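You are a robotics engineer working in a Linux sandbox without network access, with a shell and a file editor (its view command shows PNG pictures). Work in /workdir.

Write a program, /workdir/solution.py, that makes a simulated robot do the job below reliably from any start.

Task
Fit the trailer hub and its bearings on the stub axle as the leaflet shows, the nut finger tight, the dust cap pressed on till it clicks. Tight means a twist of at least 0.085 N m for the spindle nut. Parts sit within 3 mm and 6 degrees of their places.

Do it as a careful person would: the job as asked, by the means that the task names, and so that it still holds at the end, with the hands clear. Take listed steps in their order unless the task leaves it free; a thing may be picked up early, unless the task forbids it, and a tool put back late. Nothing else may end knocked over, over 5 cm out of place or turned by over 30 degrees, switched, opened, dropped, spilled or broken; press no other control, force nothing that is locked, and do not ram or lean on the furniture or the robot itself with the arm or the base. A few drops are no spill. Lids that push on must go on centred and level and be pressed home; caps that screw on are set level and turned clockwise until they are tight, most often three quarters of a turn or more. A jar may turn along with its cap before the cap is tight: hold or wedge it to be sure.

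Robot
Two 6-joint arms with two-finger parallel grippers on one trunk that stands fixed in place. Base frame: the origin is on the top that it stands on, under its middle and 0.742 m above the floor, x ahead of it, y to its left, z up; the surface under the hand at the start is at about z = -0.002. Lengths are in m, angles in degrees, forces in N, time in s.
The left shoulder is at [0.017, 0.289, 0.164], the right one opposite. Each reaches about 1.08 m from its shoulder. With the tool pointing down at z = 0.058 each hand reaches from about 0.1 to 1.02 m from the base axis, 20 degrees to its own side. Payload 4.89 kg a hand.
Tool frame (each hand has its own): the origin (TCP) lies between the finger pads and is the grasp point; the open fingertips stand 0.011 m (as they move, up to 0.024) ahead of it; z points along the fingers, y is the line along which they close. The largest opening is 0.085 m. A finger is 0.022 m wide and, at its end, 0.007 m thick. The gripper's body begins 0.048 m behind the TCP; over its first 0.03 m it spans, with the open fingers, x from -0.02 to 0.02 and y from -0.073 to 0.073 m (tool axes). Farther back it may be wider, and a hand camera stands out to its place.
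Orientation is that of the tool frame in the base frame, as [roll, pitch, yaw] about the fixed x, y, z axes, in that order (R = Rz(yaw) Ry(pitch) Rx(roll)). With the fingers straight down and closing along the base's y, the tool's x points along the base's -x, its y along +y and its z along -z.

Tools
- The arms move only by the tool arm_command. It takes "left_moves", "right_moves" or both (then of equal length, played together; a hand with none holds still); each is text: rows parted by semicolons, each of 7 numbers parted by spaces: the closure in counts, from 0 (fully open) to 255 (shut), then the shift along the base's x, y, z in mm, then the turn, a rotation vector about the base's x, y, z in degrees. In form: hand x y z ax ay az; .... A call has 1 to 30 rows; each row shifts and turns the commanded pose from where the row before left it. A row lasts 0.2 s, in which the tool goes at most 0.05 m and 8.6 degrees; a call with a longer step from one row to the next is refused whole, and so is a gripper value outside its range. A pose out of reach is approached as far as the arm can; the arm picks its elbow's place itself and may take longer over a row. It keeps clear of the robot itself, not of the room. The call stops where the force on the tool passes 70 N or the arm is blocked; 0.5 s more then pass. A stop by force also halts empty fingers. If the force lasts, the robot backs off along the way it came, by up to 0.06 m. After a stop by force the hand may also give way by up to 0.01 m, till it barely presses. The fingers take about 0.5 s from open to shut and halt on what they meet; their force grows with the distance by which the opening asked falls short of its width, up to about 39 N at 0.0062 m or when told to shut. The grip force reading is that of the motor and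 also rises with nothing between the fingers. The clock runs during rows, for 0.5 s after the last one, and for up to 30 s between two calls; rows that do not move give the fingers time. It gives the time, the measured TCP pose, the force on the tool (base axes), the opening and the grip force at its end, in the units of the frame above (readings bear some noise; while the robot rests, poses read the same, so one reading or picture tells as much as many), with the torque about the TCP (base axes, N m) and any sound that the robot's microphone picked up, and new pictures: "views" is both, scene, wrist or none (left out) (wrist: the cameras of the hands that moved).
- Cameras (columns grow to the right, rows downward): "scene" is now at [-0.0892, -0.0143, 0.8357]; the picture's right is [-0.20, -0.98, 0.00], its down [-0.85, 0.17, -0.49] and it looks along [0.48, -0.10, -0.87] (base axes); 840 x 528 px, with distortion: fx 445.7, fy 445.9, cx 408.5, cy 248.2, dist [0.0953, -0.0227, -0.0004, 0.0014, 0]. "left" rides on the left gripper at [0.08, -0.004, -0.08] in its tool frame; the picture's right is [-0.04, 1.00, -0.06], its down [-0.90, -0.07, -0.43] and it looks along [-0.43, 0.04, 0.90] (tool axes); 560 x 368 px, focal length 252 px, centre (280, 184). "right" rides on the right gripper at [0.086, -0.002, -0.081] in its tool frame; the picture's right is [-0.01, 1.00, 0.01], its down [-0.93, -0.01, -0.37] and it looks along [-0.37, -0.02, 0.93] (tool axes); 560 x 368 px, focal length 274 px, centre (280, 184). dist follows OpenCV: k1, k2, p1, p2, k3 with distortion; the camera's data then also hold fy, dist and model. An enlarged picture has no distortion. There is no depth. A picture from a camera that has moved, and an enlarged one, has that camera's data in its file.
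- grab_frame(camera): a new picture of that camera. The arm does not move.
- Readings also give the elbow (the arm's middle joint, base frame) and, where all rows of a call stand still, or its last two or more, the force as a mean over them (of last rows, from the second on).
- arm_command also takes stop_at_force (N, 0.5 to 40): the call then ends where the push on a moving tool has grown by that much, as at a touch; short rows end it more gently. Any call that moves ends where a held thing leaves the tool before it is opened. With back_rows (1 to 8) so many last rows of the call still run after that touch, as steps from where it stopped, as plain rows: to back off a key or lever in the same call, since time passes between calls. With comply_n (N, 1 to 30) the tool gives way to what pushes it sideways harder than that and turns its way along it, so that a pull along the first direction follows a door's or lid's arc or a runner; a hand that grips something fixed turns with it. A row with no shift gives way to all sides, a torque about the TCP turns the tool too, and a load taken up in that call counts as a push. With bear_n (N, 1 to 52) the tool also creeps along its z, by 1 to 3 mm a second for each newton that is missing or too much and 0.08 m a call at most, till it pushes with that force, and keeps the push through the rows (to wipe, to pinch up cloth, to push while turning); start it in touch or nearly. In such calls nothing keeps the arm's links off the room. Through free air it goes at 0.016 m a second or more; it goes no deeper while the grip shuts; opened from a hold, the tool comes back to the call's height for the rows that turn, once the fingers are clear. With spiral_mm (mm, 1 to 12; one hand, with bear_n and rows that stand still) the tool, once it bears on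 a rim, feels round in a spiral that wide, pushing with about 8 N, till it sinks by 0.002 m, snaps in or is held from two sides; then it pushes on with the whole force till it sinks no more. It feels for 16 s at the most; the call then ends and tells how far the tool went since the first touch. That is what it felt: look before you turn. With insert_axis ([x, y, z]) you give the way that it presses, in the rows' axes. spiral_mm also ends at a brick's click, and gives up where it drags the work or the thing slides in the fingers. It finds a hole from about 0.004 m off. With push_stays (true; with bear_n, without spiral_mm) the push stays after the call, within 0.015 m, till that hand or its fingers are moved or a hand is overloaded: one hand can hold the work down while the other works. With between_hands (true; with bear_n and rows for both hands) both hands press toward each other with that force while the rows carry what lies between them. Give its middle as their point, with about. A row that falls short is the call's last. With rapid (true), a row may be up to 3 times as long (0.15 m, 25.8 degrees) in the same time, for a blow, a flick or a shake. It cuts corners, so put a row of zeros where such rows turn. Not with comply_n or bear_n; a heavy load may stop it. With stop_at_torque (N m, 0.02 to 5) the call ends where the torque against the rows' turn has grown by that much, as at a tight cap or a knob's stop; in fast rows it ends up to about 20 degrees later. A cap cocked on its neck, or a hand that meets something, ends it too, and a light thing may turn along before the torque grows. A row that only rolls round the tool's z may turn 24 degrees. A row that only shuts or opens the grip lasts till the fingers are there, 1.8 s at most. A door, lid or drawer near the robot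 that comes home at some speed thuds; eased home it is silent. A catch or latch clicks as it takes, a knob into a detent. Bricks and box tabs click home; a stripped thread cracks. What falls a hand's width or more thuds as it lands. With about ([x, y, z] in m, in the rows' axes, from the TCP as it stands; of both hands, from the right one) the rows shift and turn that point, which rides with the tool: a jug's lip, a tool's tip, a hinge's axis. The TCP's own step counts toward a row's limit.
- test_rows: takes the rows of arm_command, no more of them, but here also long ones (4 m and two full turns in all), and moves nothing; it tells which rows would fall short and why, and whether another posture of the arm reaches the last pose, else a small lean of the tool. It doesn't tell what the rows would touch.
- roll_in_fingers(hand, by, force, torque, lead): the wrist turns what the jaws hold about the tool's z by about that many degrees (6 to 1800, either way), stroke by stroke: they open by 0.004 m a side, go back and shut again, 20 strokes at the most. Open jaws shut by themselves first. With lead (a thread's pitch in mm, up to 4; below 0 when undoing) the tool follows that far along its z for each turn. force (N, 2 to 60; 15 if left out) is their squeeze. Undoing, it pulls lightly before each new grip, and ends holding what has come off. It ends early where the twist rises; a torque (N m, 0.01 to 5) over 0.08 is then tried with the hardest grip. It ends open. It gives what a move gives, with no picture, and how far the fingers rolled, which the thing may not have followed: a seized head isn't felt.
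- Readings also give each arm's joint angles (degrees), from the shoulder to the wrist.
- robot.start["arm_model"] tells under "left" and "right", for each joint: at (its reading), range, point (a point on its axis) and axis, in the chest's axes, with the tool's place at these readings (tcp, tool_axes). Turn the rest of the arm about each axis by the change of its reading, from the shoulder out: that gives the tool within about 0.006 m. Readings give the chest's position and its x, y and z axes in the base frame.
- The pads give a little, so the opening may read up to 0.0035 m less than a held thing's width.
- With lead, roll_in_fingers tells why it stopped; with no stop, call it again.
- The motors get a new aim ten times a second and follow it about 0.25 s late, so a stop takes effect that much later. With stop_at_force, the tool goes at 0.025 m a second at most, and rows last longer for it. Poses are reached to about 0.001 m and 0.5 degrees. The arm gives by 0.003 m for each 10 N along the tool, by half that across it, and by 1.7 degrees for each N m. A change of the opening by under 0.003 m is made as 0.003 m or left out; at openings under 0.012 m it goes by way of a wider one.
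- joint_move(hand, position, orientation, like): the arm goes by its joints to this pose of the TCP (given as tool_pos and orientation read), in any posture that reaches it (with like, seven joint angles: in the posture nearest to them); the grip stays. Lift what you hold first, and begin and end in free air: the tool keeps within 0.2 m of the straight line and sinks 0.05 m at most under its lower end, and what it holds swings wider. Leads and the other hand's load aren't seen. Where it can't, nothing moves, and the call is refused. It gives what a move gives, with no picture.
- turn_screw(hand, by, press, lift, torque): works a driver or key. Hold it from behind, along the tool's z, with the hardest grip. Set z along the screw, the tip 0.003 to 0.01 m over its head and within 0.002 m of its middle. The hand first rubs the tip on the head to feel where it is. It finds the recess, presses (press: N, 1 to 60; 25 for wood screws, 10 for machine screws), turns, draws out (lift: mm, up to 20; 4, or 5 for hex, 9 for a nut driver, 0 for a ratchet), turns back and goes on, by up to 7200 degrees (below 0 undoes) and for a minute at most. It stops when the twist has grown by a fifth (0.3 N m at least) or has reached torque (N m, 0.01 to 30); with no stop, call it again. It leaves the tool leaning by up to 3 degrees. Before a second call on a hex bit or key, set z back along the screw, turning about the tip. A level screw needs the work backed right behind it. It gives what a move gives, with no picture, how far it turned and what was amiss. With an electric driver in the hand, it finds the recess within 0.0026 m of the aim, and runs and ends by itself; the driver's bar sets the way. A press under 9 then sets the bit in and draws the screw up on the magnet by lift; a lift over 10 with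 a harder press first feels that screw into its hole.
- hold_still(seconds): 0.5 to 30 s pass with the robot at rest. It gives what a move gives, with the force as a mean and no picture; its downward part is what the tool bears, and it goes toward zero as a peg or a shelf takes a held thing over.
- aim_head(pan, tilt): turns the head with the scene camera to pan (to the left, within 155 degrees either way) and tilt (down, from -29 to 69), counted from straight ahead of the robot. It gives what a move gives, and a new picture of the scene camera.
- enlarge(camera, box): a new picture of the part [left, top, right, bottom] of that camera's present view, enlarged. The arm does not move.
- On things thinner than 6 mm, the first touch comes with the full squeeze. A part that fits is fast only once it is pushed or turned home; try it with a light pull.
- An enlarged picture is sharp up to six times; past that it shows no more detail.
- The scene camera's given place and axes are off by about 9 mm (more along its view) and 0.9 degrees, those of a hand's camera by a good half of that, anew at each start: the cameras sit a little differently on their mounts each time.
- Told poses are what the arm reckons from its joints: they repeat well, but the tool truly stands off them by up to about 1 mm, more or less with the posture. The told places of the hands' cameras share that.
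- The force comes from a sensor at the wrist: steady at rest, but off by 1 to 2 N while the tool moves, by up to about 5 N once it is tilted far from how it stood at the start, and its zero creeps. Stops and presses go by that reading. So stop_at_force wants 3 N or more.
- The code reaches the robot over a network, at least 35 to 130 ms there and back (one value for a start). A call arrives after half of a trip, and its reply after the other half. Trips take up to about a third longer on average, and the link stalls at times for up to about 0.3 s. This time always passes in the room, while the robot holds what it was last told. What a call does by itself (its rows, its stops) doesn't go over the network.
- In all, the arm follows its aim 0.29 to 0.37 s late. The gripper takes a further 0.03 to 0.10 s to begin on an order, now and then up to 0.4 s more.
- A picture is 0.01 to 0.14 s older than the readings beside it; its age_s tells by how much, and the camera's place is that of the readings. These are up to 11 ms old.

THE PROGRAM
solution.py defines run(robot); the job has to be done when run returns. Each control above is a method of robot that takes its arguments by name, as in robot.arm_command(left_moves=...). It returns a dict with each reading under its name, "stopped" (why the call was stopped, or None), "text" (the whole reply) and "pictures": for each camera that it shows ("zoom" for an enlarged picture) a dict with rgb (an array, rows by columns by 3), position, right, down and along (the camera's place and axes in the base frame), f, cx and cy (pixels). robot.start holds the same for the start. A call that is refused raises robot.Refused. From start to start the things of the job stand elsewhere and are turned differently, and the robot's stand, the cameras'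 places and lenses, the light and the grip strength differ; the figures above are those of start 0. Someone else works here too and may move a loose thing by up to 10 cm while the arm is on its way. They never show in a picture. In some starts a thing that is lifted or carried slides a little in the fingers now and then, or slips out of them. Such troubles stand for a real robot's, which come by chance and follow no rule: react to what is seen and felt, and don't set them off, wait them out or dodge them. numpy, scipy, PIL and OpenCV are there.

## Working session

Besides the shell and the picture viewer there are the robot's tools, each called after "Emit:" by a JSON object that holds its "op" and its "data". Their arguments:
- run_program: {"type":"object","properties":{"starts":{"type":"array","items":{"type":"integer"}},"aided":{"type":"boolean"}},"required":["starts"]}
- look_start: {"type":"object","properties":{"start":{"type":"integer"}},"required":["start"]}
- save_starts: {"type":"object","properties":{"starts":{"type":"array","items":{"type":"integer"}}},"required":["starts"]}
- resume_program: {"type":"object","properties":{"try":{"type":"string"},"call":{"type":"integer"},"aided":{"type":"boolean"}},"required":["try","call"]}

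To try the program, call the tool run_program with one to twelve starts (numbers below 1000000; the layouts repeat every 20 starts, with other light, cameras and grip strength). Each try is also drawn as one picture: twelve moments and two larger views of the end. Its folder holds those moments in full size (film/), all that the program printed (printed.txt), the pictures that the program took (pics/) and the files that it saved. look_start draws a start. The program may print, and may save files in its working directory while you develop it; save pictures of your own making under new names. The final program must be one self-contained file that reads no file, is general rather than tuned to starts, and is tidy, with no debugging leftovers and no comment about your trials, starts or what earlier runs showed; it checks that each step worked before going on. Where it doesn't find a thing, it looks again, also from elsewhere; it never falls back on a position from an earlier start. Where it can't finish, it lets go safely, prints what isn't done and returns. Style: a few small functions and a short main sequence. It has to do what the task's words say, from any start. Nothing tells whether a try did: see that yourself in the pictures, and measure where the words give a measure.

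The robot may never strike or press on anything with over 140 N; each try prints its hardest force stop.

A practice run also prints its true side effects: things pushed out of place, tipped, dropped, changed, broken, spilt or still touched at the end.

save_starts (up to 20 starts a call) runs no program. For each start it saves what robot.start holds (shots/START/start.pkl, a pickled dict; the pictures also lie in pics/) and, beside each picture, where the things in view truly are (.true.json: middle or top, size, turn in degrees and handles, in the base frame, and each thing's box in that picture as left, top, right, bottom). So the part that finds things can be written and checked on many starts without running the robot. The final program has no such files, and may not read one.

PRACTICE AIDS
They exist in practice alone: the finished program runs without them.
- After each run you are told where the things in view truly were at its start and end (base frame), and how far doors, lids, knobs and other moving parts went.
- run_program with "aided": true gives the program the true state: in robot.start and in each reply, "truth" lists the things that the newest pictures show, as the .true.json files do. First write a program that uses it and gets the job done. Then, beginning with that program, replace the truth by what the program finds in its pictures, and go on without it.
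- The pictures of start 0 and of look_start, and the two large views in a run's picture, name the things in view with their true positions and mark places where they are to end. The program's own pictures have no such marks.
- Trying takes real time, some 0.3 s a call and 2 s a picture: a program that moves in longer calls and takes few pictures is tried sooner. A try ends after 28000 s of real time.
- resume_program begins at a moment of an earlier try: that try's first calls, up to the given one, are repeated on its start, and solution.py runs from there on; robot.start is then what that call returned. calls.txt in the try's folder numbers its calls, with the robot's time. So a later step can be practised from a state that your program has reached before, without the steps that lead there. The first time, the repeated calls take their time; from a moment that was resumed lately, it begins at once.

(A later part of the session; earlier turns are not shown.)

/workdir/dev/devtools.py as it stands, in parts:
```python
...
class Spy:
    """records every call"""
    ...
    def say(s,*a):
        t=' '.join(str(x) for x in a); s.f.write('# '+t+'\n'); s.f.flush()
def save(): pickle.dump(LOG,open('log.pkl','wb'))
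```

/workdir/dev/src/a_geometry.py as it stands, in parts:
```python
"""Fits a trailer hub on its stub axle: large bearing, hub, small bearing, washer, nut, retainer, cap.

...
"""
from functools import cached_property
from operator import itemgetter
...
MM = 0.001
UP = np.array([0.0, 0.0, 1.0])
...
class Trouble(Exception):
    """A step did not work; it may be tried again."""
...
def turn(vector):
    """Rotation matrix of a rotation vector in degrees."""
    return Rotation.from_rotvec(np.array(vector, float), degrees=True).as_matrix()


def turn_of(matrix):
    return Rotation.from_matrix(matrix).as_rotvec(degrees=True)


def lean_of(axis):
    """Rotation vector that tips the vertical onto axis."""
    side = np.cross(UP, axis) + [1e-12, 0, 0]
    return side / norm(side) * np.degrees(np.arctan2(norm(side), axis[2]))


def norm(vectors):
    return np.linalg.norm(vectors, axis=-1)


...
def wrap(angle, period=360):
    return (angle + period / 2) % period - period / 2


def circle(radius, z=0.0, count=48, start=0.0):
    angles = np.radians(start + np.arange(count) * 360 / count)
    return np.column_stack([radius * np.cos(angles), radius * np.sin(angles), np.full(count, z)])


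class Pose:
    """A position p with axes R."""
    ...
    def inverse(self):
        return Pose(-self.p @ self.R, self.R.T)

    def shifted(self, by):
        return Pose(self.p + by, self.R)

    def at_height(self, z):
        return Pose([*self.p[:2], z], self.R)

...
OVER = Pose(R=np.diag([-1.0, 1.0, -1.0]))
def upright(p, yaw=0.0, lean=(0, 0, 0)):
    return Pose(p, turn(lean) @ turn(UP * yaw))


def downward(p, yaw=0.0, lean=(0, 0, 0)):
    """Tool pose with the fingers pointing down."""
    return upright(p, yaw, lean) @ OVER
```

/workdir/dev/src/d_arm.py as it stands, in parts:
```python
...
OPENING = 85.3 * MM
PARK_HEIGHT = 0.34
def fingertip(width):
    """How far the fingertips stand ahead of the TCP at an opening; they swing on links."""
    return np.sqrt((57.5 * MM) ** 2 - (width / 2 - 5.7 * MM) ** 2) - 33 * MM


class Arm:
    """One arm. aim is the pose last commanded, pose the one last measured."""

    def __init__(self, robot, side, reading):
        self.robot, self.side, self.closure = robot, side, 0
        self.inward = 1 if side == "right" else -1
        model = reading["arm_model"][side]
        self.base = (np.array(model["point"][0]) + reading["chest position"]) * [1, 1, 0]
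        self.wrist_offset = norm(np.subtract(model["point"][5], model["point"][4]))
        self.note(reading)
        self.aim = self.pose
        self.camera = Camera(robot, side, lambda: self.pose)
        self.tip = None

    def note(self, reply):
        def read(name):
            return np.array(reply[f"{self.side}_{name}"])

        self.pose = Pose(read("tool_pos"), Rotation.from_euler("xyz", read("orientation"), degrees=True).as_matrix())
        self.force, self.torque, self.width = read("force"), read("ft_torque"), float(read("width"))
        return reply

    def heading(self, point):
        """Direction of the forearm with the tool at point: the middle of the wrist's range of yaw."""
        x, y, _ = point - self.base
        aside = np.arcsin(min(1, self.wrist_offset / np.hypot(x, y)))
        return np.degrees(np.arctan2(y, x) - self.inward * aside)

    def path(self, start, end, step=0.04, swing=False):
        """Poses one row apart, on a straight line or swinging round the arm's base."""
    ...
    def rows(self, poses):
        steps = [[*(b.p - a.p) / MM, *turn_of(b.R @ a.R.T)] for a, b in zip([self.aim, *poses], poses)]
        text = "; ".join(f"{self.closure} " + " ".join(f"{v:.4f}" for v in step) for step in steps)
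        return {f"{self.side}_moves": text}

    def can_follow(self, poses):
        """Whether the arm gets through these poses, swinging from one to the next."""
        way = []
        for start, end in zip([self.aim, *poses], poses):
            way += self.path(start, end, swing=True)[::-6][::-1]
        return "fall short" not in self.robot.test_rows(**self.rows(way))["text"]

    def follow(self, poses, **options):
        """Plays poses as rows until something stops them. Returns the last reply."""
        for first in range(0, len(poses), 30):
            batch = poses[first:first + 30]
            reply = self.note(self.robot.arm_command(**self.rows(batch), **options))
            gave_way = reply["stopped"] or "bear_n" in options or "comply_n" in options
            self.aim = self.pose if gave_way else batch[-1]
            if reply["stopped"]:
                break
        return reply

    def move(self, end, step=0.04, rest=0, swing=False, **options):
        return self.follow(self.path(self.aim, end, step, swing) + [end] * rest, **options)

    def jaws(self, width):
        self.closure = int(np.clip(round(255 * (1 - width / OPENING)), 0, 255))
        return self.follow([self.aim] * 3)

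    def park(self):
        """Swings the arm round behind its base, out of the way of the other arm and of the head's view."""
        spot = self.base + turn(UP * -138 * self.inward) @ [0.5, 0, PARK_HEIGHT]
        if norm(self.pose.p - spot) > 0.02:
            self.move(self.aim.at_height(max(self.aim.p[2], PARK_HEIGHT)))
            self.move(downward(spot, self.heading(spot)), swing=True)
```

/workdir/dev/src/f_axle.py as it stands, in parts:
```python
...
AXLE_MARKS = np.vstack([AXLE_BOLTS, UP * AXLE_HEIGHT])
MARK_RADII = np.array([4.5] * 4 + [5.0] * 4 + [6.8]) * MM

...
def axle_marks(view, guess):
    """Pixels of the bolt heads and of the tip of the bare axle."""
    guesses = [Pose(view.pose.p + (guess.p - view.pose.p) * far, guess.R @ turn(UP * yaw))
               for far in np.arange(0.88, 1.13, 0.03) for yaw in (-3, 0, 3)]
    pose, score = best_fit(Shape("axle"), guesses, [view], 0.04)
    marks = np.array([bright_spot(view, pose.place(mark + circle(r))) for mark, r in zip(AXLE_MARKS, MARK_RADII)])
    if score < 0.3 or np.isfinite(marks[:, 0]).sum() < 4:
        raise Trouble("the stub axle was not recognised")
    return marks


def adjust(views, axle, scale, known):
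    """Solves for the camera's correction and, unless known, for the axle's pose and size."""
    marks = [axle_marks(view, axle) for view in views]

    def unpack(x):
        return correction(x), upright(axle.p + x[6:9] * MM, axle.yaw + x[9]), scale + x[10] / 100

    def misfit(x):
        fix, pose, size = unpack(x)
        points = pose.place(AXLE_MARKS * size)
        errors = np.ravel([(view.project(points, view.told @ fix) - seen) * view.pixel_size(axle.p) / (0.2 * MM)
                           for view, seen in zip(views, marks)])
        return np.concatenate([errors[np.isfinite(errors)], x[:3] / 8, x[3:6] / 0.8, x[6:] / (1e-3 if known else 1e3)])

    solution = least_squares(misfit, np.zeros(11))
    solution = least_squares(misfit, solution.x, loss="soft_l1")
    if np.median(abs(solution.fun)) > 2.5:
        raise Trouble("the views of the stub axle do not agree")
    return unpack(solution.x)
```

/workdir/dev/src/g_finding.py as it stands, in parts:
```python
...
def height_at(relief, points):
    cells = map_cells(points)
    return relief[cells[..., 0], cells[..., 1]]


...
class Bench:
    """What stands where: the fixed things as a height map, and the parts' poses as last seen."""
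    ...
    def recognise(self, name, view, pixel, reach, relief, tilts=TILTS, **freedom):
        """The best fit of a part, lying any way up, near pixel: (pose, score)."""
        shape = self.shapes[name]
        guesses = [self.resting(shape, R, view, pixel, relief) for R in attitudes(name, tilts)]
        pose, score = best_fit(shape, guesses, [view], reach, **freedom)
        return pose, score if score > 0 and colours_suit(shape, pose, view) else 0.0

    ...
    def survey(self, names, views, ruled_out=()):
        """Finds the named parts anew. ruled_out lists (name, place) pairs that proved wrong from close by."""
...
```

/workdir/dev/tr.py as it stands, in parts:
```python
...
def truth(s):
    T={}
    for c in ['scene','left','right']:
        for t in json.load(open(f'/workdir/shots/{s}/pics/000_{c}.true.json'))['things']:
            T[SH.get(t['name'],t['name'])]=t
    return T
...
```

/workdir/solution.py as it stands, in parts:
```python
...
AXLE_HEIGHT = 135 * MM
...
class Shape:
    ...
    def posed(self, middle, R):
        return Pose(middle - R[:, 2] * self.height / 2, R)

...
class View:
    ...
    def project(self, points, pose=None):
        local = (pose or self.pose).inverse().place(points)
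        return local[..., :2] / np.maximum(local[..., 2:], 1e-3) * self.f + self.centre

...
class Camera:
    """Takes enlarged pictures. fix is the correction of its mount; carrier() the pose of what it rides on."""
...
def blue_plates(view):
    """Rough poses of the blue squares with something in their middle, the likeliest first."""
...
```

```bash
cd /workdir/dev; python3 - <<'E'
s=open('src/d_arm.py').read()
s=s.replace('''class Arm:''','''def hand_points(width):
    """Points on the fingers, the gripper's body, its camera and the wrist, in the tool frame."""
    fingers = [(x * MM, side * (width / 2 + y * MM), fingertip(width) - back * MM)
               for side in (-1, 1) for x in np.linspace(-11, 11, 5) for back in range(0, 61, 10)
               for y in np.linspace(0, 7 + 0.42 * back, 3 + back // 15)]
    body = [(x, y, -0.048) for x in np.linspace(-0.02, 0.02, 5) for y in np.linspace(-1, 1, 15) * (width / 2 + 0.032)]
    camera = [(x, y, -0.062) for x in np.linspace(0.06, 0.11, 5) for y in np.linspace(-0.045, 0.045, 8)]
    return np.vstack([fingers, body, camera, circle(0.045, -0.078, 24), circle(0.08, -0.22, 12), circle(0.15, -0.22, 24)])


class Arm:''')
s=s.replace("        self.tip = None\n","        self.axle = None\n")
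a=s.index("    def follow("); b=s.index("    def park(")
s=s[:a]+'''    def follow(self, poses, **options):
        """Plays poses as rows. Returns whether a touch that was asked for ended them."""
        for start in range(0, len(poses), 30):
            batch = poses[start:start + 30]
            stopped = self.note(self.robot.arm_command(**self.rows(batch), **options))["stopped"]
            self.aim = self.pose if stopped else batch[-1]
            if stopped and "as much as was asked" in stopped:
                return True
            if stopped:
                raise Trouble(stopped)
        return False

    def off_aim(self):
        return norm(self.pose.p - self.aim.p) > 2.5 * MM or norm(turn_of(self.pose.R @ self.aim.R.T)) > 2

    def move(self, *poses, step=0.04, swing=False):
        """Goes through free air by way of these poses, and makes sure that it has arrived."""
        way = [row for start, end in zip([self.aim, *poses], poses) for row in self.path(start, end, step, swing)]
        self.follow(way + [poses[-1]] * 3)
        if self.off_aim():
            self.aim = self.pose
            self.follow(self.path(self.aim, poses[-1], 0.01) + [poses[-1]] * 3)
        if self.off_aim():
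            self.aim = self.pose
            raise Trouble(f"the {self.side} arm does not get there")

    def feel(self, end, force=4, step=1.5 * MM):
        """Goes slowly toward end until it touches something. Returns whether it did."""
        return self.follow(self.path(self.aim, end, step), stop_at_force=force)

    def travel(self, goal, relief, load=np.empty((0, 3)), lowest=0.0):
        """Swings over to goal, no higher than the hand and its load need to pass over the height map."""
        way = [self.aim, *self.path(self.aim, goal, 0.025, swing=True)]
        points, grown = np.vstack([hand_points(self.width), load]), cv2.dilate(relief, np.ones((13, 13), np.uint8))
        wanting = [(height_at(grown, pose.place(points)) - pose.place(points)[:, 2]).max() + pose.p[2] for pose in way]
        heights = np.maximum(ndimage.maximum_filter1d(wanting, 3) + 0.018, lowest)
        heights[[0, -1]] = np.maximum(heights[[0, -1]], [self.aim.p[2], goal.p[2]])
        heights = np.minimum(np.maximum.accumulate(heights), np.maximum.accumulate(heights[::-1])[::-1])
        self.move(*(pose.at_height(z) for pose, z in zip(way, heights)), goal, step=0.03)

    def jaws(self, width):
        closure = int(np.clip(round(255 * (1 - width / OPENING)), 0, 255))
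        if closure != self.closure:
            self.closure = closure
            self.follow([self.aim] * 3)

    def look(self, point=None, radius=None):
        """A picture by the hand's camera that knows what the fingers hide."""
        view, tool, width = self.camera.look(point, radius), self.pose.inverse(), self.width

        def hidden(points):
            x, y, z = np.linspace(tool.place(points), tool.place(view.pose.p), 16).T
            return ((abs(x) < 12 * MM) & (abs(y) > width / 2 - 0.5 * MM) & (z < fingertip(width) + MM)).any(1)

        view.hidden = hidden
        return view

'''+s[b:]
s=s.replace("        return reply\n\n    def heading","        self.heard = reply.get(\"heard\", \"\")\n        return reply\n\n    def heading")
open('src/d_arm.py','w').write(s)

s=open('src/f_axle.py').read()
a=s.index("    if score < 0.3 or"); b=s.index("    def unpack")
s=s[:a]+'''    return marks if score > 0.2 and np.isfinite(marks[:, 0]).sum() >= 4 else marks * np.nan


def adjust(views, marks, axle, scale=None, tip_height=np.nan):
    """Solves for the camera's correction and, unless the scale is given, for the axle's pose and size."""

'''+s[b:]
s=s.replace("axle.yaw + x[9]), scale + x[10] / 100","axle.yaw + x[9]), (scale or 1) + x[10] / 100").replace("(1e-3 if known else 1e3)","(1e-3 if scale else 1e3)")
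s=s.replace("        return np.concatenate([errors[np","        errors = np.append(errors, (points[-1, 2] - tip_height) / (0.1 * MM))\n        return np.concatenate([errors[np")
s=s.replace('''    solution = least_squares(misfit, np.zeros(11))
''','''    if np.isfinite(marks).any(axis=(1, 2)).mean() < 0.6:
        raise Trouble("the stub axle was not recognised")
    solution = least_squares(misfit, np.zeros(11))
''')
s=s.rstrip()+'''


def touch_down(arm, width, start, end):
    """Lowers the fingertips round the axle from height start toward end. Returns where they touch."""
    arm.jaws(width)
    arm.move(over_axle(arm, start + fingertip(width)))
    arm.feel(over_axle(arm, end + fingertip(width)), step=MM)
    arm.follow([arm.aim.shifted(-UP * 1.5 * MM)] * 3)
    return fingertip_height(arm)


def over_axle(arm, height):
    return downward(arm.axle.place(UP * height), arm.heading(arm.axle.p))


def fingertip_height(arm):
    return arm.pose.p[2] - fingertip(arm.width) - arm.axle.p[2]


def calibrate(arm, rough):
    """Looks at the axle from several sides and touches its tip. Returns the kit's scale."""
    arm.axle, views = rough, []
    arm.move(over_axle(arm, PARK_HEIGHT), swing=True)
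    for yaw, pitch, offset in SIGHTINGS:
        pose = over_axle(arm, AXLE_HEIGHT) @ Pose(R=turn(UP * yaw) @ turn([0, pitch, 0])) @ Pose(offset)
        if arm.can_follow([pose]):
            arm.move(pose, swing=True)
            views.append(arm.camera.look(rough.p + UP * 0.02, 0.125))
    marks = [axle_marks(view, rough) for view in views]
    _, arm.axle, scale = adjust(views, marks, rough)
    tip = arm.axle.p[2] + touch_down(arm, 0, AXLE_HEIGHT * scale + 8 * MM, AXLE_HEIGHT * scale - 8 * MM)
    arm.move(arm.aim.shifted(UP * 0.05))
    arm.jaws(OPENING)
    arm.camera.fix, arm.axle, scale = adjust(views, marks, rough, tip_height=tip)
    return scale


'''
s=s.replace("MARK_RADII =",'''SIGHTINGS = [(0, 0, (0, 0, -0.19)), (90, 0, (0, 0, -0.07)), (30, 25, (-0.02, 0.05, -0.07)),
             (-30, -20, (0.03, -0.05, -0.07)), (-75, 0, (0, 0, -0.07)), (0, 0, (0, 0, -0.06))]
MARK_RADII =''')
open('src/f_axle.py','w').write(s)
E
cat > src/h_job.py <<'E'
# ---------------------------------------------------------------- handling the parts

# In the leaflet's order, in mm at nominal size. grip: width across the fingers; tips: how far above its
# underside the fingertips go; entered: height of its underside once it is well on; seat: that height
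# when it is home; top and span: height of the face that the fingertips then press on, and their opening.
Step = namedtuple("Step", "grip tips entered seat top span")
STEPS = {
    "large bearing": Step(46, 2.5, 70, 45, 61, None),
    "hub": Step(56, 25, 51, 46, 102, 38),
    "small bearing": Step(40.5, 3, 108, 91, 107, 23),
    "washer": Step(37, 1, 124, 107, 111, 23),
    "nut": Step(27, 2.5, 124, 111.5, 124.5, 22),
    "retainer": Step(36, 2, 119, 116, 127, 26),
    "cap": Step(52, 12, 104, 94, 140.5, 0),
}
FINGER_GAP = 11 * MM
HOVER = 0.06
NUT_TORQUE = 0.12
NUT_PITCH = 1.5
MOST_FORCE = 52


def step_of(name, scale):
    return Step(*((value or 0) * MM * scale for value in STEPS[name]))


def grips(shape, pose):
    """The tool poses in which the fingers can close across the part."""
    step = step_of(shape.name, shape.scale)
    period = {"nut": 60, "hub": 90}.get(shape.name, 15)
    first_yaw = 30 if shape.name == "nut" else 0
    return [pose @ downward(UP * (step.tips + fingertip(step.grip)), yaw) for yaw in range(first_yaw, 360, period)]


def backed(pose, distance=HOVER):
    return pose.shifted(-pose.axis * distance)


def best_grip(arm, bench, name):
    """The grip within the arm's reach that leaves the hand most room; None if there is none."""
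    shape, relief = bench.shapes[name], bench.relief(without=[name])
    margins = [cv2.dilate(relief, cv2.getStructuringElement(cv2.MORPH_ELLIPSE, (k, k))) for k in (1, 3, 5, 9, 13)]
    hand = hand_points(step_of(name, bench.scale).grip + FINGER_GAP)

    def cost(grip):
        points = np.vstack([grip.place(hand), backed(grip).place(hand)])
        crowding = sum(np.clip(height_at(margin, points) - points[:, 2] - MM, 0, 5 * MM).max() for margin in margins)
        return crowding / MM + abs(wrap((grip @ OVER).yaw - arm.heading(grip.p))) / 60

    for grip in sorted(grips(shape, bench.poses[name]), key=cost):
        if arm.can_follow([backed(grip).at_height(arm.aim.p[2]), backed(grip), grip]):
            return grip
    return None


class Fitter:
    """The robot at the bench."""

    def __init__(self, robot):
        self.robot = robot
        self.arms = [Arm(robot, side, robot.start) for side in ("left", "right")]
        self.arm = self.arms[0]
        self.head = self.bench = None
        self.ruled_out = []

    def park(self, but=None):
        for arm in self.arms:
            if arm is not but:
                arm.park()

    def get_bearings(self):
        """Finds the axle and corrects all three cameras against it."""
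        self.park()
        self.robot.aim_head(pan=5, tilt=64)
        self.head = Camera(self.robot, "scene")
        rough = blue_plates(self.head.look())[0]
        for arm in self.arms:
            scale = calibrate(arm, rough)
            arm.park()
            rough = arm.axle
        view = self.head.look(rough.p + UP * 0.05, 0.13)
        self.head.fix = adjust([view], [axle_marks(view, rough)], rough, scale)[0]
        self.bench = Bench(self.head.look(), rough, scale)

    def search(self, name):
        """Surveys the bench for this part and those that follow it."""
        names = list(STEPS)[list(STEPS).index(name):]
        self.park()
        views = [self.head.look(np.array([x, y, 0]), 0.17) for x in (0.05, 0.3, 0.56) for y in (-0.28, 0.07, 0.42)]
        if name not in self.bench.survey(names, views, self.ruled_out):
            self.bench.tumbled.add(name)
            raise Trouble("it was not found")

    def go_to(self, name):
        """Brings the better placed hand over the part, ready to grip."""
        place = self.bench.poses[name].p
        for arm in sorted(self.arms, key=lambda arm: abs(norm(place - arm.base) - 0.55)):
            self.park(but=arm)
            grip = best_grip(arm, self.bench, name)
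            if grip:
                self.arm = arm
                arm.jaws(step_of(name, self.bench.scale).grip + FINGER_GAP)
                arm.travel(backed(grip), self.bench.relief(), lowest=0.25)
                return
        raise Trouble("it is out of reach")

    def inspect(self, name):
        """Takes a close look at the part under the hand."""
        bench, shape = self.bench, self.bench.shapes[name]
        middle = shape.middle(bench.poses[name])
        view = self.arm.look(middle, shape.radius + 0.016)
        pose, score = bench.recognise(name, view, view.project(middle), 0.015, bench.relief(without=[name]))
        if score < 0.4:
            self.ruled_out.append((name, middle))
            raise Trouble("it is not where it was seen")
        bench.poses[name] = pose

    def pick(self, name):
        """Grips the part. Returns its pose in the tool frame."""
        if name not in self.bench.poses:
            self.search(name)
        self.go_to(name)
        self.inspect(name)
        arm, grip = self.arm, best_grip(self.arm, self.bench, name)
        if not grip:
            raise Trouble("it is out of reach")
        arm.travel(backed(grip), self.bench.relief())
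        arm.feel(backed(grip, -10 * MM if name == "washer" else 0), step=2 * MM)
        if (grip.p - arm.pose.p) @ grip.axis > 3 * MM:
            raise Trouble("the fingers met something beside it")
        arm.jaws(0)
        if abs(arm.width - step_of(name, self.bench.scale).grip) > 5 * MM:
            raise Trouble("the fingers did not close on it")
        self.ruled_out.clear()
        self.bench.tumbled.add(name)
        return arm.pose.inverse() @ self.bench.poses.pop(name)

    def carrying_pose(self, name, held, height):
        """The tool pose that holds the part upright over the axle with its underside at height."""
        axle = self.arm.axle
        yaw = (over_axle(self.arm, height) @ held).yaw
        if name == "hub":
            yaw += wrap(axle.yaw - yaw, 90)
        return upright(axle.place(UP * height), yaw) @ held.inverse()

    def check_hold(self, name, held):
        """Sees how the part sits in the fingers now, since it may have slid."""
        arm, shape = self.arm, self.bench.shapes[name]
        middle = shape.middle(held)
        view = arm.look(arm.pose.place(middle), shape.radius + 0.012)
        guesses = [arm.pose @ shape.posed(middle + UP * sunk * MM, turn([0, swung, 0]) @ held.R)
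                   for sunk in (0, 5, 10) for swung in range(-16, 17, 8)]
        pose, score = best_fit(shape, guesses, [view], 0.008)
        return arm.pose.inverse() @ pose

    def thread_on(self, name, held):
        """Carries the part to the axle, slides it on and lets go."""
        arm, bench = self.arm, self.bench
        step, tip = step_of(name, bench.scale), AXLE_HEIGHT * bench.scale
        arm.travel(self.carrying_pose(name, held, tip + 0.018), bench.relief(), held.place(bench.shapes[name].points[::5]))
        held = self.check_hold(name, held)
        arm.move(self.carrying_pose(name, held, tip + 0.005))
        home = self.carrying_pose(name, held, step.seat - 2 * MM)
        for _ in range(3):
            arm.feel(home, force=5)
            if (arm.pose @ held).p[2] - arm.axle.p[2] < step.entered:
                break
            pressed = arm.aim.shifted(-UP * 2.5 * MM) @ held
            arm.follow([pressed @ Pose(R=turn(UP * yaw)) @ held.inverse() for yaw in (0, 8, 16, 8, 0, -8, -16, -8, 0, 0)])
        else:
            raise Trouble("it does not slide onto the axle")
        self.let_go()

    def let_go(self):
        arm = self.arm
        arm.jaws(arm.width + FINGER_GAP)
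        arm.move(arm.aim.at_height(max(arm.aim.p[2], 0.19)), step=0.015)

    def press_home(self, name, most_force):
        """Presses on the part with the fingertips until it is felt to be at its height."""
        arm, step = self.arm, step_of(name, self.bench.scale)
        touch_down(arm, step.span, step.top + step.entered - step.seat + 4 * MM, step.top - 3 * MM)
        while fingertip_height(arm) > step.top + 0.5 * MM and arm.force[2] < most_force:
            arm.follow([arm.aim.shifted(-UP * 2.5 * MM)] * 3)
        proud = fingertip_height(arm) - step.top
        arm.move(over_axle(arm, 0.19), step=0.015)
        if abs(proud) > 1.8 * MM:
            raise Trouble(f"it is {proud / MM:.1f} mm off its seat")

    def run_nut_down(self):
        arm, step = self.arm, step_of("nut", self.bench.scale)
        for _ in range(6):
            top = touch_down(arm, step.span, AXLE_HEIGHT * self.bench.scale + 6 * MM, step.top - 3 * MM)
            arm.move(arm.aim.shifted(UP * 5 * MM))
            arm.jaws(step.grip + 0.015)
            arm.move(over_axle(arm, top - 9 * MM + fingertip(step.grip)), step=0.005)
            reply = arm.note(self.robot.roll_in_fingers(hand=arm.side, by=900, force=15, torque=NUT_TORQUE, lead=NUT_PITCH))
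            arm.aim, arm.closure = arm.pose, round(255 * (1 - arm.width / OPENING))
            arm.move(arm.aim.shifted(UP * 0.035))
            if reply["stopped"]:
                return
        raise Trouble("the nut does not come tight")

    def finish(self, name):
        if name == "nut":
            self.run_nut_down()
        if name != "large bearing":
            self.press_home(name, MOST_FORCE if name in ("small bearing", "cap") else 20)

    def fit(self, name):
        for _ in range(5):
            try:
                self.thread_on(name, self.pick(name))
                self.finish(name)
                self.bench.poses[name] = self.bench.axle.shifted(UP * step_of(name, self.bench.scale).seat)
                return
            except Trouble as trouble:
                print(f"{name}: {trouble}")
                self.bench.poses.pop(name, None)
                self.let_go()
        raise Trouble(f"the {name} could not be fitted")


def run(robot):
    fitter = Fitter(robot)
    try:
        fitter.get_bearings()
        for name in STEPS:
            fitter.fit(name)
    except Trouble as trouble:
        print(f"Not finished: {trouble}")
    fitter.park()
E
sed -i 's/^from functools import cached_property/from collections import namedtuple\nfrom functools import cached_property/' src/a_geometry.py
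cat > spy.py <<'E'
# development wrapper: logs calls, compares with truth when there is one
import traceback
_run=run; SPY=None; BRIEF=[]
def f1(v): return '['+' '.join('%.1f'%x for x in v)+']'
def terr(n,P,sh):
    t=SPY.truth.get(n)
    if not t: return 't%.0f'%P.tilt
    return f1((sh.middle(P)-t['centre'])/MM)+' t%.1f/%d'%(P.tilt,t['tilt'])+(' y%.1f'%wrap(P.yaw-t['yaw'],60 if n=='nut' else 90) if n in('nut','hub') else '')
def hook(owner,name,after=None):
    g=globals(); f=g[name] if owner is None else getattr(owner,name)
    def w(*a,**k):
        old=SPY.tag
        if owner is not None: SPY.tag=name+':'+','.join(x for x in a if isinstance(x,str)); SPY.say('>',SPY.tag)
        t=time.process_time()
        try: r=f(*a,**k)
        except Trouble as e: SPY.say('TROUBLE',name,e); raise
        finally: SPY.tag=old
        if after: SPY.say('<',name,'cpu%.1f'%(time.process_time()-t),after(r,*a))
        return r
    if owner is None: g[name]=w
    else: setattr(owner,name,w)
STATE={}
def _bf(r,sh,*a):
    return f'{SPY.tag} {sh.name} {r[1]:.2f} '+terr(sh.name,r[0],sh)
_best=best_fit
def best_fit(sh,*a,**k):
    r=_best(sh,*a,**k)
    if not SPY.tag.startswith('survey'): SPY.say('fit',_bf(r,sh))
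    return r
def _cal(r,arm,*a):
    STATE[arm.side]=(arm.camera.fix.p,arm.camera.fix.R,arm.axle.p,arm.axle.R,r)
    return f'{arm.side} {f1(arm.axle.p/MM)} yaw {arm.axle.yaw:.1f} s {r:.4f} true '+str([(t['size'][0]/0.124,t['foot_top_z'][0]) for n,t in SPY.truth.items() if n=='hub'])
def _gb(r,F):
    STATE['scene']=(F.head.fix.p,F.head.fix.R,F.bench.axle.p,F.bench.axle.R,F.bench.scale); pickle.dump(STATE,open('cal.pkl','wb')); return f1(F.bench.leaflet.p/MM)
hook(None,'calibrate',_cal); hook(Fitter,'get_bearings',_gb)
hook(None,'touch_down',lambda r,arm,*a:'%.1f'%(r/MM/(STATE['scene'][4] if 'scene' in STATE else 1)))
hook(Bench,'survey',lambda r,B,*a:' | '.join(n[:3]+' %.2f '%max(f[0] for f in B.finds if f[2] is P)+terr(n,P,B.shapes[n]) for n,P in r.items()))
for n in [n for n,v in vars(Fitter).items() if callable(v) and n not in('__init__','get_bearings','park','carrying_pose')]:
    hook(Fitter,n,(lambda r,F,*a:'held '+f1(r.p/MM)+f1(lean_of(-r.axis)[:2])) if n in('pick','check_hold') else None)
def run(robot):
    global SPY
    SPY=Spy(robot); t=time.time()
    try: _run(SPY)
    except Exception: print(traceback.format_exc()[-600:])
    print('real %.0f s'%(time.time()-t)); save()
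E
cat > build.sh <<'E'
cd /workdir/dev; cat src/*.py devtools.py spy.py "$@" > ../solution.py; python3 -m pyflakes ../solution.py 2>/dev/null | grep -v redefin; python3 -c "import ast;ast.parse(open('/workdir/solution.py').read())"
E
sh build.sh
```

```text
(no output)
```

Emit:
{"op": "run_program", "data": {"starts": [0], "aided": true}}

```text
start 0: the program ran to its end; ended at 461 s after 274 calls; force stops 0; side effects: none; picture: runs/023_start0/film.png
truly, at the start (base frame, m): large taper bearing middle [0.484, 0.091, 0.006], turned 43.0 degrees; trailer hub middle [0.371, 0.231, 0.026], turned 8.0 degrees; small taper bearing middle [0.494, 0.001, 0.006], turned 172.0 degrees; thrust washer middle [0.281, -0.139, 0.018], turned -96.0 degrees; nut retainer middle [0.208, -0.33, 0.006], turned 77.0 degrees; spindle nut middle [0.508, -0.245, 0.004], turned -145.0 degrees; dust cap middle [0.515, 0.174, 0.021], turned 87.0 degrees; leaflet middle [0.677, -0.012, 0.137], turned -96.0 degrees
truly, at the end (base frame, m): large taper bearing middle [0.339, 0.036, 0.051], turned 40.0 degrees; trailer hub middle [0.339, 0.036, 0.072], turned -5.0 degrees; small taper bearing middle [0.339, 0.036, 0.097], turned 163.0 degrees; thrust washer middle [0.281, -0.139, 0.018], turned -96.0 degrees; nut retainer middle [0.208, -0.33, 0.006], turned 77.0 degrees; spindle nut middle [0.508, -0.245, 0.004], turned -145.0 degrees; dust cap middle [0.515, 0.174, 0.021], turned 87.0 degrees
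small bearing: stopped in row 4 (left hand): the held thing left the tool; the commanded pose is now the measured one
small bearing: it is not where it was seen
small bearing: it was not found
small bearing: it was not found
small bearing: it is out of reach
Not finished: the small bearing could not be fitted
real 476 s
```

```bash
cd /workdir; ls; ls dev dev/src runs | head -100; wc -l dev/src/*.py; cat dev/src/a_geometry.py dev/src/b_shapes.py
```

```text
dev
pics
runs
shots
solution.py
start0
dev:
a.png
b.png
ba0.py
build.sh
devtools.py
exp2lib.py
lib0.py
load.py
m0.png
m1.png
m2.png
m3.png
m4.png
main_collect.py
main_exp1.py
main_exp2.py
main_r1.py
mont.py
old
prof.py
resume.py
spy.py
src
t_cal.py
t_f1.py
t_find.py
t_free.py
t_obj.py
t_part.py
t_prof2.py
t_sim.py
t_stud.py
t_tray.py
top0.py
tr.py

dev/src:
a_geometry.py
b_shapes.py
c_vision.py
d_arm.py
e_bench.py
f_axle.py
g_finding.py
h_job.py

runs:
002_start0
004_start0
005_start0
006_start0
007_start10
008_start0
009_start1
010_start1
010_start107
010_start22
010_start44
010_start65
010_start86
011_start41
011_start47
011_start49
011_start52
011_start54
011_start55
011_start56
011_start57
011_start59
011_start63
012_start0
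013_start0
014_start0
015_start0
016_start0
017_start0
018_start0
019_start0
020_start0
021_start0
022_start0
023_start0
  106 dev/src/a_geometry.py
   89 dev/src/b_shapes.py
  176 dev/src/c_vision.py
  142 dev/src/d_arm.py
   37 dev/src/e_bench.py
   91 dev/src/f_axle.py
  149 dev/src/g_finding.py
  232 dev/src/h_job.py
 1022 total
"""Fits a trailer hub on its stub axle: large bearing, hub, small bearing, washer, nut, retainer, cap.

Things are found by fitting the edges of their shapes to enlarged pictures. The stub axle serves as
the target against which the cameras' mounts are corrected, and gives the size of the whole kit.
"""
from collections import namedtuple
from functools import cached_property
from operator import itemgetter

import cv2
import numpy as np
from numpy.lib.stride_tricks import sliding_window_view
from scipy import ndimage
from scipy.optimize import least_squares
from scipy.spatial.transform import Rotation

MM = 0.001
UP = np.array([0.0, 0.0, 1.0])
first = itemgetter(0)


class Trouble(Exception):
    """A step did not work; it may be tried again."""


# ---------------------------------------------------------------- geometry

def turn(vector):
    """Rotation matrix of a rotation vector in degrees."""
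    return Rotation.from_rotvec(np.array(vector, float), degrees=True).as_matrix()


def turn_of(matrix):
    return Rotation.from_matrix(matrix).as_rotvec(degrees=True)


def lean_of(axis):
    """Rotation vector that tips the vertical onto axis."""
    side = np.cross(UP, axis) + [1e-12, 0, 0]
    return side / norm(side) * np.degrees(np.arctan2(norm(side), axis[2]))


def norm(vectors):
    return np.linalg.norm(vectors, axis=-1)


def unit(vectors):
    return vectors / (norm(vectors)[..., None] + 1e-12)


def wrap(angle, period=360):
    return (angle + period / 2) % period - period / 2


def circle(radius, z=0.0, count=48, start=0.0):
    angles = np.radians(start + np.arange(count) * 360 / count)
    return np.column_stack([radius * np.cos(angles), radius * np.sin(angles), np.full(count, z)])


class Pose:
    """A position p with axes R."""

    def __init__(self, p=(0, 0, 0), R=np.eye(3)):
        self.p, self.R = np.array(p, float), R

    def __matmul__(self, other):
        return Pose(self.place(other.p), self.R @ other.R)

    def place(self, points):
        return np.asarray(points) @ self.R.T + self.p

    def inverse(self):
        return Pose(-self.p @ self.R, self.R.T)

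    def shifted(self, by):
        return Pose(self.p + by, self.R)

    def at_height(self, z):
        return Pose([*self.p[:2], z], self.R)

    @property
    def axis(self):
        return self.R[:, 2]

    @property
    def tilt(self):
        return norm(lean_of(self.axis))

    @property
    def yaw(self):
        level = turn(-lean_of(self.axis)) @ self.R
        return np.degrees(np.arctan2(level[1, 0], level[0, 0]))


OVER = Pose(R=np.diag([-1.0, 1.0, -1.0]))


def upright(p, yaw=0.0, lean=(0, 0, 0)):
    return Pose(p, turn(lean) @ turn(UP * yaw))


def downward(p, yaw=0.0, lean=(0, 0, 0)):
    """Tool pose with the fingers pointing down."""
    return upright(p, yaw, lean) @ OVER


# ---------------------------------------------------------------- shapes

# Half sections as (radius, height) in mm at nominal size, the way up in which they are fitted.
SECTIONS = {
    "large bearing": [(13.7, 1.2), (14.9, 0), (21.2, 0), (23.25, 0.7), (20.25, 15.5), (18.25, 16), (14.9, 16),
                      (13.7, 14.7)],
    "hub": [(24, 0), (28, 0), (28, 13), (61.9, 13), (61.9, 20), (61.1, 21.1), (27.9, 21), (27.8, 47.6), (23.3, 48),
            (22.45, 56), (20.1, 56), (17.55, 45.2), (14.65, 45.1), (14.65, 16)],
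    "small bearing": [(9.7, 1.2), (10.9, 0), (15.2, 0), (17.15, 0.4), (20.2, 15.4), (18.2, 16), (10.9, 16),
                      (9.7, 14.7)],
    "washer": [(9.75, 0.5), (18.45, 0), (18.45, 4), (10.4, 4), (9.7, 3.2)],
    "nut": [(9.25, 0), (13.5, 0), (13.5, 13), (9.25, 13)],
    "retainer": [(16, 0), (17.9, 0.3), (17.85, 9.2), (16.95, 10.9), (9.65, 10.9), (9.65, 8), (16, 8)],
    "cap": [(0, 2), (23.4, 0), (26.6, 0), (26.9, 2.5), (25.3, 4), (24.5, 43.5), (0, 46)],
    "axle": [(0, 12), (41.8, 12), (41.8, 20), (17, 22), (17, 37), (23.4, 37), (23.4, 42.7), (20, 44), (17, 45),
             (13.45, 45), (13.45, 62), (9.45, 88), (9, 131), (6.85, 135), (0, 135)],
}
STUD = [(6, 21), (6, 41.8), (4.8, 43)]
CROWN_HEIGHT = 16 * MM
AXLE_HEIGHT = 135 * MM
PLATE_SIZE = np.array([148, 148, 12]) * MM
AXLE_BOLTS = np.vstack([circle(90.4, 16.8, 4, 45), circle(33, 27.6, 4, 45)]) * MM


def edge_loops(name):
    """The closed edges of a thing at nominal size, as rings of points."""
    loops = [circle(r, z, start=3.75) * MM for r, z in SECTIONS[name] if r > 0]
    if name == "nut":
        for loop in loops[1:3]:
            loop[:, :2] /= np.cos(np.radians(wrap(33.75 + 7.5 * np.arange(48), 60)))[:, None]
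    if name == "hub":
        loops += [(stud + circle(r, z, 16)) * MM for stud in circle(50, 0, 4, 45) for r, z in STUD]
    if name == "axle":
        loops += [bolt + circle(4.9 * MM, count=12) for bolt in AXLE_BOLTS]
        rim = circle(1, 1, 160, 1)
        rim[:, :2] /= 2 * abs(rim[:, :2]).max(1, keepdims=True)
        loops.append(rim * PLATE_SIZE)
    return loops


class Shape:
    """A turned or hexagonal body, with sample points along its edges."""

    CELL = 0.25 * MM

    def __init__(self, name, scale=1.0):
        self.name, self.scale = name, scale
        section = np.array(SECTIONS[name]) * MM * scale
        self.radius = section[:, 0].max()
        self.height = CROWN_HEIGHT * scale if name == "retainer" else section[:, 1].max()
        self.loops = [loop * scale for loop in edge_loops(name)]
        self.points = np.vstack(self.loops)
        self.tangents = np.vstack([np.roll(loop, -1, 0) - np.roll(loop, 1, 0) for loop in self.loops])
        self.flanks = np.array([(r + dr / dz * up, z + up, dr / dz)
                                for (r, z), (dr, dz) in zip(section, np.diff(section, axis=0)) if dz > 2 * abs(dr)
                                for up in np.arange(1.2 * MM, dz - MM, 1.6 * MM)])
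        corners = np.round(section / self.CELL).astype(np.int32) + [0, 2]
        solid = cv2.fillPoly(np.zeros(corners.max(0)[::-1] + 3, np.uint8), [corners], 1)
        self.solid = cv2.erode(solid, np.ones((3, 3), np.uint8)).astype(bool)
        self.probe_steps = np.geomspace(0.8 * MM, self.height + self.radius, 24)

    def middle(self, pose):
        return pose.place(UP * self.height / 2)

    def posed(self, middle, R):
        return Pose(middle - R[:, 2] * self.height / 2, R)

    def flank_lines(self, eye):
        """Points and directions of the nut's corners, or of the lines where round flanks turn away from eye."""
        r, z, slope = self.flanks.T
        if self.name == "nut":
            r, angles = r / np.cos(np.pi / 6), np.outer(np.arange(6) * np.pi / 3, np.ones(len(r)))
        else:
            grazing = np.arccos(np.clip((r + slope * (eye[2] - z)) / (np.hypot(*eye[:2]) + 1e-9), -1, 1))
            angles = np.arctan2(eye[1], eye[0]) + np.outer([-1, 1], grazing)
        outward = np.dstack([np.cos(angles), np.sin(angles), 0 * angles])
        return np.vstack(outward * r[:, None] + np.outer(z, UP)), np.vstack(outward * slope[:, None] + UP)

    def edges(self, eye, every):
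        """Points and directions of the edges that can be seen from eye, all in the body's own frame."""
        points, tangents = (np.vstack(pair)[::every] for pair in zip((self.points, self.tangents), self.flank_lines(eye)))
        rays, tangents = unit(eye - points), unit(tangents)
        x, y, z = points.T[..., None] + rays.T[..., None] * self.probe_steps
        rows = np.clip(z / self.CELL + 2.5, 0, len(self.solid) - 1).astype(int)
        columns = np.minimum(np.sqrt(x * x + y * y) / self.CELL + 0.5, self.solid.shape[1] - 1).astype(int)
        seen = ~self.solid[rows, columns].any(1) & (abs((rays * tangents).sum(1)) < 0.96)
        return points[seen], tangents[seen]
```

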